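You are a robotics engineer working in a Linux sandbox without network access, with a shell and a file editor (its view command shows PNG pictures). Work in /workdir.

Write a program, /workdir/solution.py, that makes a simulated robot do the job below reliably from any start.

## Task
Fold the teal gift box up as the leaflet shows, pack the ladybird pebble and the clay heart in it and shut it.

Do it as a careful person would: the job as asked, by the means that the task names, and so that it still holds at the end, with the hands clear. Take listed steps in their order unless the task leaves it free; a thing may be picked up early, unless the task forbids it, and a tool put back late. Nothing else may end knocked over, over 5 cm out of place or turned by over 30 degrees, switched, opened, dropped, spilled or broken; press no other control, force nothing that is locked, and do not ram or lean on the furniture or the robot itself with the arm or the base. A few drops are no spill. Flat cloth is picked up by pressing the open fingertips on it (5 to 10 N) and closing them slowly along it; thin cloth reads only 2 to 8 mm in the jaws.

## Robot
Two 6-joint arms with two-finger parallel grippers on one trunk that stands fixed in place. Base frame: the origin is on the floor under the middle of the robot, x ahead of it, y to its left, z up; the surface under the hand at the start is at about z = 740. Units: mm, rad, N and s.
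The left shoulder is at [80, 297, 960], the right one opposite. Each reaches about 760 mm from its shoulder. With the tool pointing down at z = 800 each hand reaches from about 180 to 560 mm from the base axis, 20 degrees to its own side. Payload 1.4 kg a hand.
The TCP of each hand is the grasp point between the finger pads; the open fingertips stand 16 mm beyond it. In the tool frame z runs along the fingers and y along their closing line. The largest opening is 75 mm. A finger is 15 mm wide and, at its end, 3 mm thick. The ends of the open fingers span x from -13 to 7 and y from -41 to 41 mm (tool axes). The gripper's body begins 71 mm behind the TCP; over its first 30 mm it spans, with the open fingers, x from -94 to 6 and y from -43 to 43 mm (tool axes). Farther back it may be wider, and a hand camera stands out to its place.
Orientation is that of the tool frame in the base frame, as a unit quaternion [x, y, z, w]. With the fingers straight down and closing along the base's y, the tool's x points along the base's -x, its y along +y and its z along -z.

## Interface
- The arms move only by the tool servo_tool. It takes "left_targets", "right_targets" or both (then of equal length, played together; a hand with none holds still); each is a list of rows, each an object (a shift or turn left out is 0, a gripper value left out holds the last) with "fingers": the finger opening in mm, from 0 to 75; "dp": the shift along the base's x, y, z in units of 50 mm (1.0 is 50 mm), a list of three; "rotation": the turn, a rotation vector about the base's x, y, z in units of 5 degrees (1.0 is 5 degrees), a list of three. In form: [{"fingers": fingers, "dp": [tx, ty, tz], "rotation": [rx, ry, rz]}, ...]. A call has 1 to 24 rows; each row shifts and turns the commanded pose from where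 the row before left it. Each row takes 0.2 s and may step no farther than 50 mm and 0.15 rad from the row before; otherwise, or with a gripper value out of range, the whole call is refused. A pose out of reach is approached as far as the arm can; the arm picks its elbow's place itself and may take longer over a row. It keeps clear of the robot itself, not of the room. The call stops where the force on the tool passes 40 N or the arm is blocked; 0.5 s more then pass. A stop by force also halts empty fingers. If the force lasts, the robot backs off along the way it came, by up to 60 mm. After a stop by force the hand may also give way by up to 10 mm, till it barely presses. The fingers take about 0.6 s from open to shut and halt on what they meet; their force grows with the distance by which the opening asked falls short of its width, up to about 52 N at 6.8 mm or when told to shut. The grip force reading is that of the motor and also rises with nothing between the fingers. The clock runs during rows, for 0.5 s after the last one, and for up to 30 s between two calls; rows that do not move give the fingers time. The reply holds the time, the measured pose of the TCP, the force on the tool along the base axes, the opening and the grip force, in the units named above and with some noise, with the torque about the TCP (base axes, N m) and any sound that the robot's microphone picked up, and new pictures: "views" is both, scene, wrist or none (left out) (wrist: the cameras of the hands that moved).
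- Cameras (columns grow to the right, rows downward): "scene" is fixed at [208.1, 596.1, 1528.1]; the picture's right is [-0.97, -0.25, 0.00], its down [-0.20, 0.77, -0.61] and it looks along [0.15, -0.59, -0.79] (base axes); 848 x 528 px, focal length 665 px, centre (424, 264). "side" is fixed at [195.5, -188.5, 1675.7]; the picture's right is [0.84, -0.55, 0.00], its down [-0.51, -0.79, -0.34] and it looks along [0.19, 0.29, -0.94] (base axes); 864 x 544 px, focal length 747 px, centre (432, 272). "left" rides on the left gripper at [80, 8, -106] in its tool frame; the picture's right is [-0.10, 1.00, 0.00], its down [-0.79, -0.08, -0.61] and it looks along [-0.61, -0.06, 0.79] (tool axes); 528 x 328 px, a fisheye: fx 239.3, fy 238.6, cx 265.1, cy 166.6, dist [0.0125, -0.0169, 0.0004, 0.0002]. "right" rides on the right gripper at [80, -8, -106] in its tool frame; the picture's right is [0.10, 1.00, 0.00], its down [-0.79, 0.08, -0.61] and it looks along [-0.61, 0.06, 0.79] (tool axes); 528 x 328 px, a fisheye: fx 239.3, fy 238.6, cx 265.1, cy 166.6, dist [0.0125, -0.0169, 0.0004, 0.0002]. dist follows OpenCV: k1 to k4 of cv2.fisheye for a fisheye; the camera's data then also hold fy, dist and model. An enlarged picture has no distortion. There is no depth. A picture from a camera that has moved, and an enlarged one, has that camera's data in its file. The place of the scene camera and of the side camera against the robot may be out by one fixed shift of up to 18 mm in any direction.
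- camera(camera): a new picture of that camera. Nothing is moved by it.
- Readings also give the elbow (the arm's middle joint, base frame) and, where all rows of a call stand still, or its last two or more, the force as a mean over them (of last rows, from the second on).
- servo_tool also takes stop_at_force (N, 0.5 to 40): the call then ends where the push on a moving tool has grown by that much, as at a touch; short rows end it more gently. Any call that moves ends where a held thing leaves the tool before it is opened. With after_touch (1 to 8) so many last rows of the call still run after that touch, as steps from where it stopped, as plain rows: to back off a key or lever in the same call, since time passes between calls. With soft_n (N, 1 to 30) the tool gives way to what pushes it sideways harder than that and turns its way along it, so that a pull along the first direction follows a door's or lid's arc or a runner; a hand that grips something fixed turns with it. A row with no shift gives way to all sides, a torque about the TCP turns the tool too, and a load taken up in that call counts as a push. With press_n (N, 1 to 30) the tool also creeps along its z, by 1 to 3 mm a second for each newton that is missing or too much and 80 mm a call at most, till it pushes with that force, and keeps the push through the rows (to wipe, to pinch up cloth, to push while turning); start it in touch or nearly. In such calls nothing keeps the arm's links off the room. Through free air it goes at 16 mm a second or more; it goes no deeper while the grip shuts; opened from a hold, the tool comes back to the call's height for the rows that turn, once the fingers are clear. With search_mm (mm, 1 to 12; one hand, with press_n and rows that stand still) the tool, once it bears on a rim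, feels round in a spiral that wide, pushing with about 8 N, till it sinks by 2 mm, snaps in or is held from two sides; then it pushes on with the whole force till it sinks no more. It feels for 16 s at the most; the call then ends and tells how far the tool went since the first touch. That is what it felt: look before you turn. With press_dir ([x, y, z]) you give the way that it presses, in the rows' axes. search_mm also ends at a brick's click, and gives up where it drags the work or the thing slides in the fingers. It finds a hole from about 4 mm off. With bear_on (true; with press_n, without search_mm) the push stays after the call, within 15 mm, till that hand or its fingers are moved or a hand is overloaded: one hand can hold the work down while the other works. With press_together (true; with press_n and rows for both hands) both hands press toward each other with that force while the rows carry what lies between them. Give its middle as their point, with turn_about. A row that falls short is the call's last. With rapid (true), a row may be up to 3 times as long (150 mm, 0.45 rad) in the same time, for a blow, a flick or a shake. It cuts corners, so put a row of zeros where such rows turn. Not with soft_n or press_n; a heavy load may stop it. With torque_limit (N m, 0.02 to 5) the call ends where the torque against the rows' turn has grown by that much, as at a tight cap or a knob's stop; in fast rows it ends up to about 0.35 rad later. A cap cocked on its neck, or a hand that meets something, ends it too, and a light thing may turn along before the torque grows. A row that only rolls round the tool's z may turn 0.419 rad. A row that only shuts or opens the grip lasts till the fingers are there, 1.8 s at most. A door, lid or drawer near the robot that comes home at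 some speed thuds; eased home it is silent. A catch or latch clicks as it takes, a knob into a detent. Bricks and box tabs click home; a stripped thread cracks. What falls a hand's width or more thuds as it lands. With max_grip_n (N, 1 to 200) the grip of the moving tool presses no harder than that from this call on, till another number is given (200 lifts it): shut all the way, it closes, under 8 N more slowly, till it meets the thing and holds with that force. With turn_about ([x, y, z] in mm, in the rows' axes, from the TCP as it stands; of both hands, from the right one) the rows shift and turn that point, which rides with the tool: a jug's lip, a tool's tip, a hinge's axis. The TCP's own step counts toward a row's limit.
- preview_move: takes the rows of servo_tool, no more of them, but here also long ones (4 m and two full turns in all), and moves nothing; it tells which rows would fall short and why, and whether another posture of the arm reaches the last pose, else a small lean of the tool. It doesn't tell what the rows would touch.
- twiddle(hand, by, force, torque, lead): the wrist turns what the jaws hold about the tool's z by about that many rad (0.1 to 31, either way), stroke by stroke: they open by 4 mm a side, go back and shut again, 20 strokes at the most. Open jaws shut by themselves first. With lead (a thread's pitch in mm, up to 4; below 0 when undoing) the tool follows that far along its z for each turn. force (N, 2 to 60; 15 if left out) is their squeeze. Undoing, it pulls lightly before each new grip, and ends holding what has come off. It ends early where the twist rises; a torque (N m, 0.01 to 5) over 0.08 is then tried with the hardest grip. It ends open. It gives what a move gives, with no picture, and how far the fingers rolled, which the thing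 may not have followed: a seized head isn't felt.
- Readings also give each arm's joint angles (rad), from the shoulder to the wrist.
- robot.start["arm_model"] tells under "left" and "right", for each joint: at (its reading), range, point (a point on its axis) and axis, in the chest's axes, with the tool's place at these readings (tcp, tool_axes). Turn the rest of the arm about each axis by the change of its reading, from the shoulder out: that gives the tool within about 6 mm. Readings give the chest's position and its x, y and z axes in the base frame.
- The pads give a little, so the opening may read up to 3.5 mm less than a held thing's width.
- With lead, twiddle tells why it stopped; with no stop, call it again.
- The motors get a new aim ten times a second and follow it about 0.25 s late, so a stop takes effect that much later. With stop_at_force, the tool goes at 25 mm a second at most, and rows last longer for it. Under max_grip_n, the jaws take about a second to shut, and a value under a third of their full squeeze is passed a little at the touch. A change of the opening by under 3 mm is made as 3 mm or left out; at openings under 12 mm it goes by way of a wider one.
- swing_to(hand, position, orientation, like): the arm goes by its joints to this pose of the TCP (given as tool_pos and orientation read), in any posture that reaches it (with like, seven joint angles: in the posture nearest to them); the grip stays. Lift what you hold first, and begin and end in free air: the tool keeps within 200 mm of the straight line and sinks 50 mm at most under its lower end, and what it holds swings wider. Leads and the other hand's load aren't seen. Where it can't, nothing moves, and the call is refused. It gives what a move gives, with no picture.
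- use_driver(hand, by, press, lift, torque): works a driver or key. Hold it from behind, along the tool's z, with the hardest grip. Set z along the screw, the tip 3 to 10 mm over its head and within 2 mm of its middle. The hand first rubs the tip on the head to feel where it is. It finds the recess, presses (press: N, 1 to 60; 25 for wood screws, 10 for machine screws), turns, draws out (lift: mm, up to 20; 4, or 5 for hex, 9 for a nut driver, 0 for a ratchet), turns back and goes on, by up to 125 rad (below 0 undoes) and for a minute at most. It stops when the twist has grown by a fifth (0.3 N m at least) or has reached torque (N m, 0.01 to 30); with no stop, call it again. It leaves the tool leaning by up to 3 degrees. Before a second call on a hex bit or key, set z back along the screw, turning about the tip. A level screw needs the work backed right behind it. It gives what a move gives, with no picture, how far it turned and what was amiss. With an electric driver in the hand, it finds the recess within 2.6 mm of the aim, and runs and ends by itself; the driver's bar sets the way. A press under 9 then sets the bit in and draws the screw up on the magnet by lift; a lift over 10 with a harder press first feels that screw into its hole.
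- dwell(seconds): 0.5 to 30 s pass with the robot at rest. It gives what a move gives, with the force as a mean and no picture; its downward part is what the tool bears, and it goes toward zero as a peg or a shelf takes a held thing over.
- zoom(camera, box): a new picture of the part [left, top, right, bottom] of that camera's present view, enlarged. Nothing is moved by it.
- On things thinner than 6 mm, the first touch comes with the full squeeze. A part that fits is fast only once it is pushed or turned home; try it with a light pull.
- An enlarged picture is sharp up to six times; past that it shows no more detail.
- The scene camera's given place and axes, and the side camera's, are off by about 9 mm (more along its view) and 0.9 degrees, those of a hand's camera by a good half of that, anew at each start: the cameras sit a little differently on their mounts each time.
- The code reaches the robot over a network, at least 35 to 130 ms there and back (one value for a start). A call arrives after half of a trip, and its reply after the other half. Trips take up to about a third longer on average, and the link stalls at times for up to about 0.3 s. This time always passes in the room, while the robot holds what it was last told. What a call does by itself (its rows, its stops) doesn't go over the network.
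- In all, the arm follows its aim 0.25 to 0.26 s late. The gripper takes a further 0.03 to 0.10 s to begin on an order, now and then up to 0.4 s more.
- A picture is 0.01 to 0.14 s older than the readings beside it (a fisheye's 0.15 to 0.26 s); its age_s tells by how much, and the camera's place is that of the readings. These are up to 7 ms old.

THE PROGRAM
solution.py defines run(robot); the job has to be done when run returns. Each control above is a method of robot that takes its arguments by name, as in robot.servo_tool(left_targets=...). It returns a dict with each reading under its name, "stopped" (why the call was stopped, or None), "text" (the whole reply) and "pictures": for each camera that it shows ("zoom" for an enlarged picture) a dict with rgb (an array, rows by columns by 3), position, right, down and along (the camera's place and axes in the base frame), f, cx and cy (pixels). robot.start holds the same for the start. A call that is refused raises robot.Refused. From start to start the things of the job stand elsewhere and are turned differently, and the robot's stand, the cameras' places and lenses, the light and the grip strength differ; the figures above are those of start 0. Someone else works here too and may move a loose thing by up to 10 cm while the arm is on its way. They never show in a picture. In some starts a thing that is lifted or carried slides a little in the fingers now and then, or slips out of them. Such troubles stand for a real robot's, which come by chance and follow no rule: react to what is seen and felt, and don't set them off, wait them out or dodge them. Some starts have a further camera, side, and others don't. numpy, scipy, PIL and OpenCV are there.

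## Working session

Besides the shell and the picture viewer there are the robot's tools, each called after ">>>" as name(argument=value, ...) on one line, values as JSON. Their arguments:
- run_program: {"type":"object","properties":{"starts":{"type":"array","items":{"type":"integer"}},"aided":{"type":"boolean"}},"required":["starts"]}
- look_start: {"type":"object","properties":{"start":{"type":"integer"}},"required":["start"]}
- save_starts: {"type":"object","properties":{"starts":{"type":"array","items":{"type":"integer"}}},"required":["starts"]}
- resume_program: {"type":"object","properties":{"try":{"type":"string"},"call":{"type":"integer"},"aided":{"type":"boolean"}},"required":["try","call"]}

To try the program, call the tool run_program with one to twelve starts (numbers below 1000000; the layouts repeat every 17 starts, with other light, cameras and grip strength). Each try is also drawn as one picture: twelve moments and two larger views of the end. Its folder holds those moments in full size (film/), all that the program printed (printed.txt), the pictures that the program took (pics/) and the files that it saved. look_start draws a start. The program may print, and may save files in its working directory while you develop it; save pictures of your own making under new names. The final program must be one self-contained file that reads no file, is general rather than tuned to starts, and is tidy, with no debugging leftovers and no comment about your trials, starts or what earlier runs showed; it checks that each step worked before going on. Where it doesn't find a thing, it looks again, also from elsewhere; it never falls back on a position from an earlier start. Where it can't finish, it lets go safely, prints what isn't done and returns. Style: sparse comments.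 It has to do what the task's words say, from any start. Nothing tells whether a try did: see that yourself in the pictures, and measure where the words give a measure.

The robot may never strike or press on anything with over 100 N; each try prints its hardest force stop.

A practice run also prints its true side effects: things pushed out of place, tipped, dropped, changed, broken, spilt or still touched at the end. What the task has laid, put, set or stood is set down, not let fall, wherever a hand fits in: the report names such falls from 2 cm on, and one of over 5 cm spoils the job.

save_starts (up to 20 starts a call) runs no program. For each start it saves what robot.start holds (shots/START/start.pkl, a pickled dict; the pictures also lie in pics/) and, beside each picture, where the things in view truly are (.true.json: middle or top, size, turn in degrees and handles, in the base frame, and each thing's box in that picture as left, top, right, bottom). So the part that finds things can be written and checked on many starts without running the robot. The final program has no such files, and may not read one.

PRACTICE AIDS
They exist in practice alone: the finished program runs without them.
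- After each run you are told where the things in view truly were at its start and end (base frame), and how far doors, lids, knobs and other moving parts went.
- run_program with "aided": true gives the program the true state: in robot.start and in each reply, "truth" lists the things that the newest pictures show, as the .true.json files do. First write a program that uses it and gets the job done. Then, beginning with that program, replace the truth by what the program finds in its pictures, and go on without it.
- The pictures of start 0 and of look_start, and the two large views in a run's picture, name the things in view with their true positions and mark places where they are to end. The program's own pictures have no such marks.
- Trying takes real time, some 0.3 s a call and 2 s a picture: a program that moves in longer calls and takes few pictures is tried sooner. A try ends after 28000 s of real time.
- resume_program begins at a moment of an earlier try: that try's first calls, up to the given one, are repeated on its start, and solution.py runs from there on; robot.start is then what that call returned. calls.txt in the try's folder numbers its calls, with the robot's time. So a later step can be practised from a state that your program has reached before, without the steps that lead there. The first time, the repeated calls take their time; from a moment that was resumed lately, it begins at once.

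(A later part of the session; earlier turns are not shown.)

>>> run_program(starts=[8,4,1,11,7], aided=true)

```text
start 8: the program ran to its end; ended at 787 s after 464 calls; force stops 3, the hardest at 40 N; side effects: gift box left inner is still touched; picture: runs/099_start8/film.png
truly, at the start (base frame, mm): teal gift box middle [309.0, -129.0, 741.0], turned -100.0 degrees; ladybird pebble middle [437.0, 144.0, 751.0], turned -143.0 degrees; teal gift box inside top [313.0, -130.0, 743.0], turned -100.0 degrees; clay heart middle [444.0, -338.0, 748.0], turned 18.0 degrees; teal gift box right outer wall middle [289.0, -241.0, 741.0], turned to -0.0 degrees (shut 90.0, open 0.0); teal gift box right back ear middle [368.0, -243.0, 741.0], turned to 0.0 degrees (shut 90.0, open 0.0); teal gift box right wall top middle [283.0, -274.0, 741.0], turned to -0.0 degrees (shut 90.0, open 0.0); teal gift box right inner wall middle [277.0, -307.0, 741.0], turned to -0.0 degrees (shut 90.0, open 0.0); teal gift box right front ear middle [214.0, -214.0, 741.0], turned to -0.0 degrees (shut 90.0, open 0.0); mercury ball middle [323.0, 563.0, 773.0], turned -170.0 degrees; teal gift box back wall middle [388.0, -143.0, 741.0], turned to -0.0 degrees (shut 90.0, open 0.0); teal gift box right lid wing middle [447.0, -250.0, 741.0], turned to 0.0 degrees (shut 90.0, open 0.0); teal gift box front wall middle [232.0, -115.0, 741.0], turned to 0.0 degrees (shut 90.0, open 0.0); teal gift box lid middle [464.0, -157.0, 741.0], turned to -0.0 degrees (shut 90.0, open 0.0); neptune ball middle [473.0, 563.0, 781.0], turned -170.0 degrees; teal gift box left back ear middle [404.0, -44.0, 741.0], turned to 0.0 degrees (shut 90.0, open 0.0)
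truly, at the end (base frame, mm): teal gift box middle [451.0, -24.0, 741.0], turned -93.0 degrees; ladybird pebble middle [544.0, 208.0, 751.0], turned 127.0 degrees; teal gift box inside top [455.0, -24.0, 743.0], turned -93.0 degrees; clay heart middle [524.0, -319.0, 748.0], turned -11.0 degrees; teal gift box left inner wall middle [456.0, 85.0, 793.0], turned to 110.8 degrees (shut 90.0, open 0.0); teal gift box left back ear middle [483.0, 58.0, 771.0], turned to 82.2 degrees (shut 90.0, open 0.0); teal gift box left lid wing middle [508.0, 68.0, 850.0], turned to 0.6 degrees (shut 90.0, open 0.0); teal gift box left front ear middle [426.0, 54.0, 771.0], turned to 99.2 degrees (shut 90.0, open 0.0); teal gift box left outer wall middle [456.0, 84.0, 760.0], turned to 36.9 degrees (shut 90.0, open 0.0); teal gift box left wall top middle [457.0, 111.0, 781.0], turned to 13.4 degrees (shut 90.0, open 0.0); teal gift box lid middle [504.0, -26.0, 850.0], turned to -1.1 degrees (shut 90.0, open 0.0); teal gift box back wall middle [500.0, -26.0, 772.0], turned to 88.4 degrees (shut 90.0, open 0.0); teal gift box front wall middle [401.0, -21.0, 772.0], turned to 88.6 degrees (shut 90.0, open 0.0); teal gift box tuck flap middle [507.0, -26.0, 924.0], turned to 0.0 degrees (shut 90.0, open 0.0); teal gift box right wall top middle [447.0, -104.0, 803.0], turned to 87.6 degrees (shut 90.0, open 0.0); teal gift box right inner wall middle [447.0, -100.0, 773.0], turned to 91.7 degrees (shut 90.0, open 0.0)
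truly, parts that move: teal gift box right outer wall turns from 90 (shut) to 0 (open) degrees: -0 at the start, -0.1 to 90.5 on the way, 89.5 at the end; teal gift box right back ear turns from 90 (shut) to 0 (open) degrees: 0 at the start, -1 to 167.5 on the way, 89.4 at the end; teal gift box right wall top turns from 90 (shut) to 0 (open) degrees: -0 at the start, -0 to 92.8 on the way, 87.6 at the end; teal gift box right inner wall turns from 90 (shut) to 0 (open) degrees: -0 at the start, -0 to 138.1 on the way, 91.7 at the end; teal gift box right front ear turns from 90 (shut) to 0 (open) degrees: -0 at the start, -0 to 171.9 on the way, 89.4 at the end; teal gift box back wall turns from 90 (shut) to 0 (open) degrees: -0 at the start, -0 to 89 on the way, 88.4 at the end; teal gift box right lid wing turns from 90 (shut) to 0 (open) degrees: 0 at the start, -0.2 to 3.2 on the way, -0.1 at the end; teal gift box front wall turns from 90 (shut) to 0 (open) degrees: 0 at the start, 0 to 121.4 on the way, 88.6 at the end

start 4: the program ran to its end; ended at 918 s after 633 calls; force stops 0; side effects: none; picture: runs/099_start4/film.png
truly, at the start (base frame, mm): teal gift box middle [445.0, -62.0, 741.0], turned 13.0 degrees; ladybird pebble middle [404.0, 245.0, 751.0], turned 39.0 degrees; teal gift box inside top [445.0, -58.0, 743.0], turned 13.0 degrees; clay heart middle [579.0, -266.0, 748.0], turned -120.0 degrees; white one-by-four window frame middle [372.0, -493.0, 761.0], turned 93.0 degrees; teal gift box left lid wing middle [319.0, 70.0, 741.0], turned to 0.0 degrees (shut 90.0, open 0.0); black one-by-two brick middle [368.0, -574.0, 752.0], turned -88.0 degrees; teal gift box left back ear middle [329.0, -8.0, 741.0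], turned to 0.0 degrees (shut 90.0, open 0.0); teal gift box lid middle [410.0, 92.0, 741.0], turned to -0.0 degrees (shut 90.0, open 0.0); teal gift box tuck flap middle [394.0, 164.0, 741.0], turned to -0.0 degrees (shut 90.0, open 0.0); teal gift box back wall middle [428.0, 16.0, 741.0], turned to -0.0 degrees (shut 90.0, open 0.0); orange three-by-eight building plate middle [449.0, -525.0, 745.0], turned 89.0 degrees; teal gift box left outer wall middle [334.0, -87.0, 741.0], turned to -0.0 degrees (shut 90.0, open 0.0); teal gift box left wall top middle [301.0, -95.0, 741.0], turned to -0.0 degrees (shut 90.0, open 0.0); teal gift box left inner wall middle [269.0, -102.0, 741.0], turned to -0.0 degrees (shut 90.0, open 0.0); teal gift box right lid wing middle [502.0, 112.0, 741.0], turned to 0.0 degrees (shut 90.0, open 0.0)
truly, at the end (base frame, mm): teal gift box middle [416.0, 55.0, 742.0], turned -85.0 degrees; ladybird pebble middle [502.0, 305.0, 751.0], turned -22.0 degrees; teal gift box inside top [420.0, 55.0, 743.0], turned -85.0 degrees; clay heart middle [579.0, -266.0, 748.0], turned -120.0 degrees; teal gift box left inner wall middle [401.0, 233.0, 752.0], turned to 19.5 degrees (shut 90.0, open 0.0); teal gift box left lid wing middle [490.0, 156.0, 845.0], turned to 1.5 degrees (shut 90.0, open 0.0); teal gift box left wall top middle [403.0, 202.0, 742.0], turned to 1.1 degrees (shut 90.0, open 0.0); teal gift box left front ear middle [371.0, 127.0, 776.0], turned to 100.2 degrees (shut 90.0, open 0.0); teal gift box right inner wall middle [429.0, -89.0, 815.0], turned to 22.2 degrees (shut 90.0, open 0.0); teal gift box left outer wall middle [406.0, 168.0, 742.0], turned to -0.0 degrees (shut 90.0, open 0.0); teal gift box left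 back ear middle [448.0, 134.0, 776.0], turned to 99.5 degrees (shut 90.0, open 0.0); teal gift box right wall top middle [428.0, -75.0, 786.0], turned to 1.3 degrees (shut 90.0, open 0.0); teal gift box lid middle [499.0, 62.0, 845.0], turned to 0.7 degrees (shut 90.0, open 0.0); teal gift box right outer wall middle [426.0, -51.0, 763.0], turned to 43.3 degrees (shut 90.0, open 0.0); teal gift box front wall middle [357.0, 49.0, 770.0], turned to 70.5 degrees (shut 90.0, open 0.0); teal gift box tuck flap middle [521.0, 64.0, 915.0], turned to 0.0 degrees (shut 90.0, open 0.0)
truly, parts that move: teal gift box left lid wing turns from 90 (shut) to 0 (open) degrees: 0 at the start, -4.1 to 2.7 on the way, 1.5 at the end; teal gift box left back ear turns from 90 (shut) to 0 (open) degrees: 0 at the start, -0.9 to 170.3 on the way, 99.5 at the end; teal gift box lid turns from 90 (shut) to 0 (open) degrees: -0 at the start, -1.1 to 8.1 on the way, 0.7 at the end; teal gift box tuck flap turns from 90 (shut) to 0 (open) degrees: -0 at the start, -0 to -0 on the way, 0 at the end; teal gift box back wall turns from 90 (shut) to 0 (open) degrees: -0 at the start, -0 to 93 on the way, 71.6 at the end; teal gift box left outer wall turns from 90 (shut) to 0 (open) degrees: -0 at the start, -1.8 to 1.7 on the way, -0 at the end; teal gift box left wall top turns from 90 (shut) to 0 (open) degrees: -0 at the start, -0.4 to 11.3 on the way, 1.1 at the end; teal gift box left inner wall turns from 90 (shut) to 0 (open) degrees: -0 at the start, -0 to 44.1 on the way, 19.5 at the end

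start 1: the program ran to its end; ended at 809 s after 580 calls; force stops 0; side effects: none; picture: runs/099_start1/film.png
truly, at the start (base frame, mm): teal gift box middle [481.0, 57.0, 741.0], turned -110.0 degrees; ladybird pebble middle [652.0, 219.0, 751.0], turned -163.0 degrees; teal gift box inside top [485.0, 56.0, 743.0], turned -110.0 degrees; clay heart middle [507.0, -321.0, 748.0], turned -128.0 degrees; teal gift box left front ear middle [442.0, 179.0, 741.0], turned to -0.0 degrees (shut 90.0, open 0.0); teal gift box right inner wall middle [419.0, -113.0, 741.0], turned to -0.0 degrees (shut 90.0, open 0.0); teal gift box front wall middle [406.0, 84.0, 741.0], turned to 0.0 degrees (shut 90.0, open 0.0); teal gift box right wall top middle [430.0, -82.0, 741.0], turned to -0.0 degrees (shut 90.0, open 0.0); teal gift box right front ear middle [373.0, -12.0, 741.0], turned to -0.0 degrees (shut 90.0, open 0.0); teal gift box right outer wall middle [442.0, -50.0, 741.0], turned to -0.0 degrees (shut 90.0, open 0.0); teal gift box left outer wall middle [520.0, 164.0, 741.0], turned to -0.0 degrees (shut 90.0, open 0.0); teal gift box left wall top middle [531.0, 196.0, 741.0], turned to -0.0 degrees (shut 90.0, open 0.0); teal gift box left inner wall middle [542.0, 227.0, 741.0], turned to -0.0 degrees (shut 90.0, open 0.0); teal gift box right back ear middle [520.0, -65.0, 741.0], turned to 0.0 degrees (shut 90.0, open 0.0); teal gift box left back ear middle [589.0, 126.0, 741.0], turned to 0.0 degrees (shut 90.0, open 0.0); teal gift box back wall middle [556.0, 30.0, 741.0], turned to -0.0 degrees (shut 90.0, open 0.0)
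truly, at the end (base frame, mm): teal gift box middle [412.0, 49.0, 742.0], turned -87.0 degrees; ladybird pebble middle [652.0, 219.0, 751.0], turned -163.0 degrees; teal gift box inside top [416.0, 49.0, 743.0], turned -87.0 degrees; clay heart middle [507.0, -321.0, 748.0], turned -128.0 degrees; teal gift box left inner wall middle [402.0, 228.0, 751.0], turned to 19.2 degrees (shut 90.0, open 0.0); teal gift box left lid wing middle [489.0, 148.0, 844.0], turned to 1.5 degrees (shut 90.0, open 0.0); teal gift box left wall top middle [403.0, 197.0, 742.0], turned to 0.1 degrees (shut 90.0, open 0.0); teal gift box left front ear middle [368.0, 123.0, 776.0], turned to 100.1 degrees (shut 90.0, open 0.0); teal gift box right inner wall middle [420.0, -95.0, 816.0], turned to 21.7 degrees (shut 90.0, open 0.0); teal gift box left outer wall middle [405.0, 163.0, 742.0], turned to -0.0 degrees (shut 90.0, open 0.0); teal gift box left back ear middle [446.0, 128.0, 776.0], turned to 97.6 degrees (shut 90.0, open 0.0); teal gift box right wall top middle [419.0, -81.0, 786.0], turned to 1.3 degrees (shut 90.0, open 0.0); teal gift box front wall middle [353.0, 46.0, 770.0], turned to 69.9 degrees (shut 90.0, open 0.0); teal gift box lid middle [495.0, 54.0, 844.0], turned to 0.8 degrees (shut 90.0, open 0.0); teal gift box right outer wall middle [418.0, -56.0, 763.0], turned to 43.7 degrees (shut 90.0, open 0.0); teal gift box tuck flap middle [518.0, 55.0, 915.0], turned to 0.0 degrees (shut 90.0, open 0.0)
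truly, parts that move: teal gift box left front ear turns from 90 (shut) to 0 (open) degrees: -0 at the start, -0 to 171.9 on the way, 100.1 at the end; teal gift box right inner wall turns from 90 (shut) to 0 (open) degrees: -0 at the start, -0 to 44.3 on the way, 21.7 at the end; teal gift box front wall turns from 90 (shut) to 0 (open) degrees: 0 at the start, 0 to 123.7 on the way, 69.9 at the end; teal gift box right wall top turns from 90 (shut) to 0 (open) degrees: -0 at the start, -0 to 11.7 on the way, 1.3 at the end; teal gift box right front ear turns from 90 (shut) to 0 (open) degrees: -0 at the start, -0 to 171.8 on the way, 92.1 at the end; teal gift box right outer wall turns from 90 (shut) to 0 (open) degrees: -0 at the start, -0.2 to 85.4 on the way, 43.7 at the end; teal gift box left outer wall turns from 90 (shut) to 0 (open) degrees: -0 at the start, -1.4 to 1.5 on the way, -0 at the end; teal gift box left wall top turns from 90 (shut) to 0 (open) degrees: -0 at the start, -0.4 to 11.3 on the way, 0.1 at the end

start 11: the program ran to its end; ended at 879 s after 633 calls; force stops 0; side effects: none; picture: runs/099_start11/film.png
truly, at the start (base frame, mm): teal gift box middle [487.0, 58.0, 741.0], turned -80.0 degrees; ladybird pebble middle [484.0, 374.0, 751.0], turned 109.0 degrees; teal gift box inside top [491.0, 59.0, 743.0], turned -80.0 degrees; clay heart middle [560.0, -196.0, 748.0], turned -106.0 degrees; black one-by-two brick middle [468.0, -474.0, 752.0], turned -88.0 degrees; white one-by-four window frame middle [472.0, -393.0, 761.0], turned 93.0 degrees; orange three-by-eight building plate middle [549.0, -425.0, 745.0], turned 89.0 degrees; pink two-by-three brick middle [623.0, -463.0, 752.0], turned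 89.0 degrees; pink two-by-three brick middle [624.0, -385.0, 752.0], turned -88.0 degrees; white two-by-three brick middle [689.0, -480.0, 752.0], turned 93.0 degrees; white two-by-three brick middle [688.0, -562.0, 752.0], turned 88.0 degrees; light blue two-by-four brick middle [687.0, -394.0, 752.0], turned -87.0 degrees; teal gift box left inner wall middle [456.0, 236.0, 741.0], turned to -0.0 degrees (shut 90.0, open 0.0); teal gift box right inner wall middle [518.0, -120.0, 741.0], turned to -0.0 degrees (shut 90.0, open 0.0)
truly, at the end (base frame, mm): teal gift box middle [447.0, 20.0, 741.0], turned -70.0 degrees; ladybird pebble middle [484.0, 374.0, 751.0], turned 109.0 degrees; teal gift box inside top [451.0, 21.0, 743.0], turned -70.0 degrees; clay heart middle [508.0, -340.0, 748.0], turned -106.0 degrees; teal gift box left inner wall middle [386.0, 188.0, 753.0], turned to 19.7 degrees (shut 90.0, open 0.0); teal gift box left lid wing middle [487.0, 134.0, 846.0], turned to -5.9 degrees (shut 90.0, open 0.0); teal gift box left wall top middle [397.0, 158.0, 742.0], turned to 0.5 degrees (shut 90.0, open 0.0); teal gift box left outer wall middle [408.0, 127.0, 742.0], turned to 0.5 degrees (shut 90.0, open 0.0); teal gift box left back ear middle [453.0, 104.0, 774.0], turned to 97.6 degrees (shut 90.0, open 0.0); teal gift box right inner wall middle [495.0, -113.0, 781.0], turned to 87.9 degrees (shut 90.0, open 0.0); teal gift box left front ear middle [380.0, 77.0, 777.0], turned to 98.3 degrees (shut 90.0, open 0.0); teal gift box right front ear middle [435.0, -74.0, 777.0], turned to 80.7 degrees (shut 90.0, open 0.0); white one-by-four window frame middle [472.0, -393.0, 761.0], turned 93.0 degrees; teal gift box right wall top middle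 [497.0, -118.0, 752.0], turned to 11.1 degrees (shut 90.0, open 0.0); teal gift box right outer wall middle [486.0, -87.0, 746.0], turned to 8.8 degrees (shut 90.0, open 0.0); teal gift box tuck flap middle [534.0, 51.0, 919.0], turned to 0.0 degrees (shut 90.0, open 0.0)
truly, parts that move: teal gift box left inner wall turns from 90 (shut) to 0 (open) degrees: -0 at the start, -0 to 44.2 on the way, 19.7 at the end; teal gift box right inner wall turns from 90 (shut) to 0 (open) degrees: -0 at the start, -0 to 154.3 on the way, 87.9 at the end; teal gift box left front ear turns from 90 (shut) to 0 (open) degrees: -0 at the start, -0 to 171 on the way, 98.3 at the end; teal gift box left wall top turns from 90 (shut) to 0 (open) degrees: -0 at the start, -0.4 to 11.8 on the way, 0.5 at the end; teal gift box left outer wall turns from 90 (shut) to 0 (open) degrees: -0 at the start, -1.7 to 2.1 on the way, 0.5 at the end; teal gift box front wall turns from 90 (shut) to 0 (open) degrees: 0 at the start, 0 to 123.7 on the way, 63 at the end; teal gift box left back ear turns from 90 (shut) to 0 (open) degrees: 0 at the start, -0.5 to 167.3 on the way, 97.6 at the end; teal gift box right front ear turns from 90 (shut) to 0 (open) degrees: -0 at the start, -0 to 172 on the way, 80.7 at the end

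start 7: the program ran to its end; ended at 772 s after 539 calls; force stops 1, the hardest at 40 N; side effects: none; picture: runs/099_start7/film.png
truly, at the start (base frame, mm): teal gift box middle [364.0, -8.0, 741.0], turned -98.0 degrees; ladybird pebble middle [286.0, 249.0, 751.0], turned -126.0 degrees; teal gift box inside top [368.0, -8.0, 743.0], turned -98.0 degrees; clay heart middle [290.0, -398.0, 748.0], turned -104.0 degrees; teal gift box right inner wall middle [340.0, -187.0, 741.0], turned to -0.0 degrees (shut 90.0, open 0.0); teal gift box right wall top middle [345.0, -154.0, 741.0], turned to -0.0 degrees (shut 90.0, open 0.0); teal gift box right outer wall middle [349.0, -121.0, 741.0], turned to -0.0 degrees (shut 90.0, open 0.0); teal gift box right back ear middle [428.0, -118.0, 741.0], turned to 0.0 degrees (shut 90.0, open 0.0); teal gift box right lid wing middle [507.0, -122.0, 741.0], turned to 0.0 degrees (shut 90.0, open 0.0); teal gift box right front ear middle [273.0, -98.0, 741.0], turned to -0.0 degrees (shut 90.0, open 0.0); teal gift box left front ear middle [300.0, 103.0, 741.0], turned to -0.0 degrees (shut 90.0, open 0.0); teal gift box front wall middle [286.0, 3.0, 741.0], turned to 0.0 degrees (shut 90.0, open 0.0); teal gift box back wall middle [443.0, -18.0, 741.0], turned to -0.0 degrees (shut 90.0, open 0.0); teal gift box left outer wall middle [379.0, 105.0, 741.0], turned to -0.0 degrees (shut 90.0, open 0.0); teal gift box left wall top middle [384.0, 139.0, 741.0], turned to -0.0 degrees (shut 90.0, open 0.0); teal gift box lid middle [520.0, -28.0, 741.0], turned to -0.0 degrees (shut 90.0, open 0.0)
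truly, at the end (base frame, mm): teal gift box middle [444.0, 70.0, 741.0], turned -90.0 degrees; ladybird pebble middle [513.0, 298.0, 751.0], turned -29.0 degrees; teal gift box inside top [448.0, 70.0, 743.0], turned -90.0 degrees; clay heart middle [290.0, -398.0, 748.0], turned -104.0 degrees; teal gift box left inner wall middle [444.0, 249.0, 752.0], turned to 20.1 degrees (shut 90.0, open 0.0); teal gift box left front ear middle [407.0, 146.0, 775.0], turned to 99.9 degrees (shut 90.0, open 0.0); teal gift box left wall top middle [444.0, 218.0, 742.0], turned to 0.6 degrees (shut 90.0, open 0.0); teal gift box left outer wall middle [444.0, 184.0, 742.0], turned to 0.0 degrees (shut 90.0, open 0.0); teal gift box left back ear middle [488.0, 148.0, 777.0], turned to 96.5 degrees (shut 90.0, open 0.0); teal gift box left lid wing middle [545.0, 164.0, 836.0], turned to -1.1 degrees (shut 90.0, open 0.0); teal gift box right inner wall middle [444.0, -47.0, 825.0], turned to 21.0 degrees (shut 90.0, open 0.0); teal gift box front wall middle [386.0, 70.0, 770.0], turned to 72.9 degrees (shut 90.0, open 0.0); teal gift box right wall top middle [444.0, -52.0, 793.0], turned to 27.3 degrees (shut 90.0, open 0.0); teal gift box lid middle [545.0, 70.0, 837.0], turned to -0.7 degrees (shut 90.0, open 0.0); teal gift box back wall middle [508.0, 70.0, 768.0], turned to 61.6 degrees (shut 90.0, open 0.0); teal gift box right outer wall middle [444.0, -32.0, 766.0], turned to 51.5 degrees (shut 90.0, open 0.0)
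truly, parts that move: teal gift box right inner wall turns from 90 (shut) to 0 (open) degrees: -0 at the start, -0 to 43.2 on the way, 21 at the end; teal gift box right wall top turns from 90 (shut) to 0 (open) degrees: -0 at the start, -0.1 to 50.3 on the way, 27.3 at the end; teal gift box right outer wall turns from 90 (shut) to 0 (open) degrees: -0 at the start, -0.1 to 90.6 on the way, 51.5 at the end; teal gift box right back ear turns from 90 (shut) to 0 (open) degrees: 0 at the start, -0.6 to 163.7 on the way, 90.7 at the end; teal gift box right lid wing turns from 90 (shut) to 0 (open) degrees: 0 at the start, -1 to 4 on the way, -1 at the end; teal gift box right front ear turns from 90 (shut) to 0 (open) degrees: -0 at the start, -0 to 171.6 on the way, 92.2 at the end; teal gift box left front ear turns from 90 (shut) to 0 (open) degrees: -0 at the start, -0 to 171.8 on the way, 99.9 at the end; teal gift box front wall turns from 90 (shut) to 0 (open) degrees: 0 at the start, 0 to 124 on the way, 72.9 at the end
```

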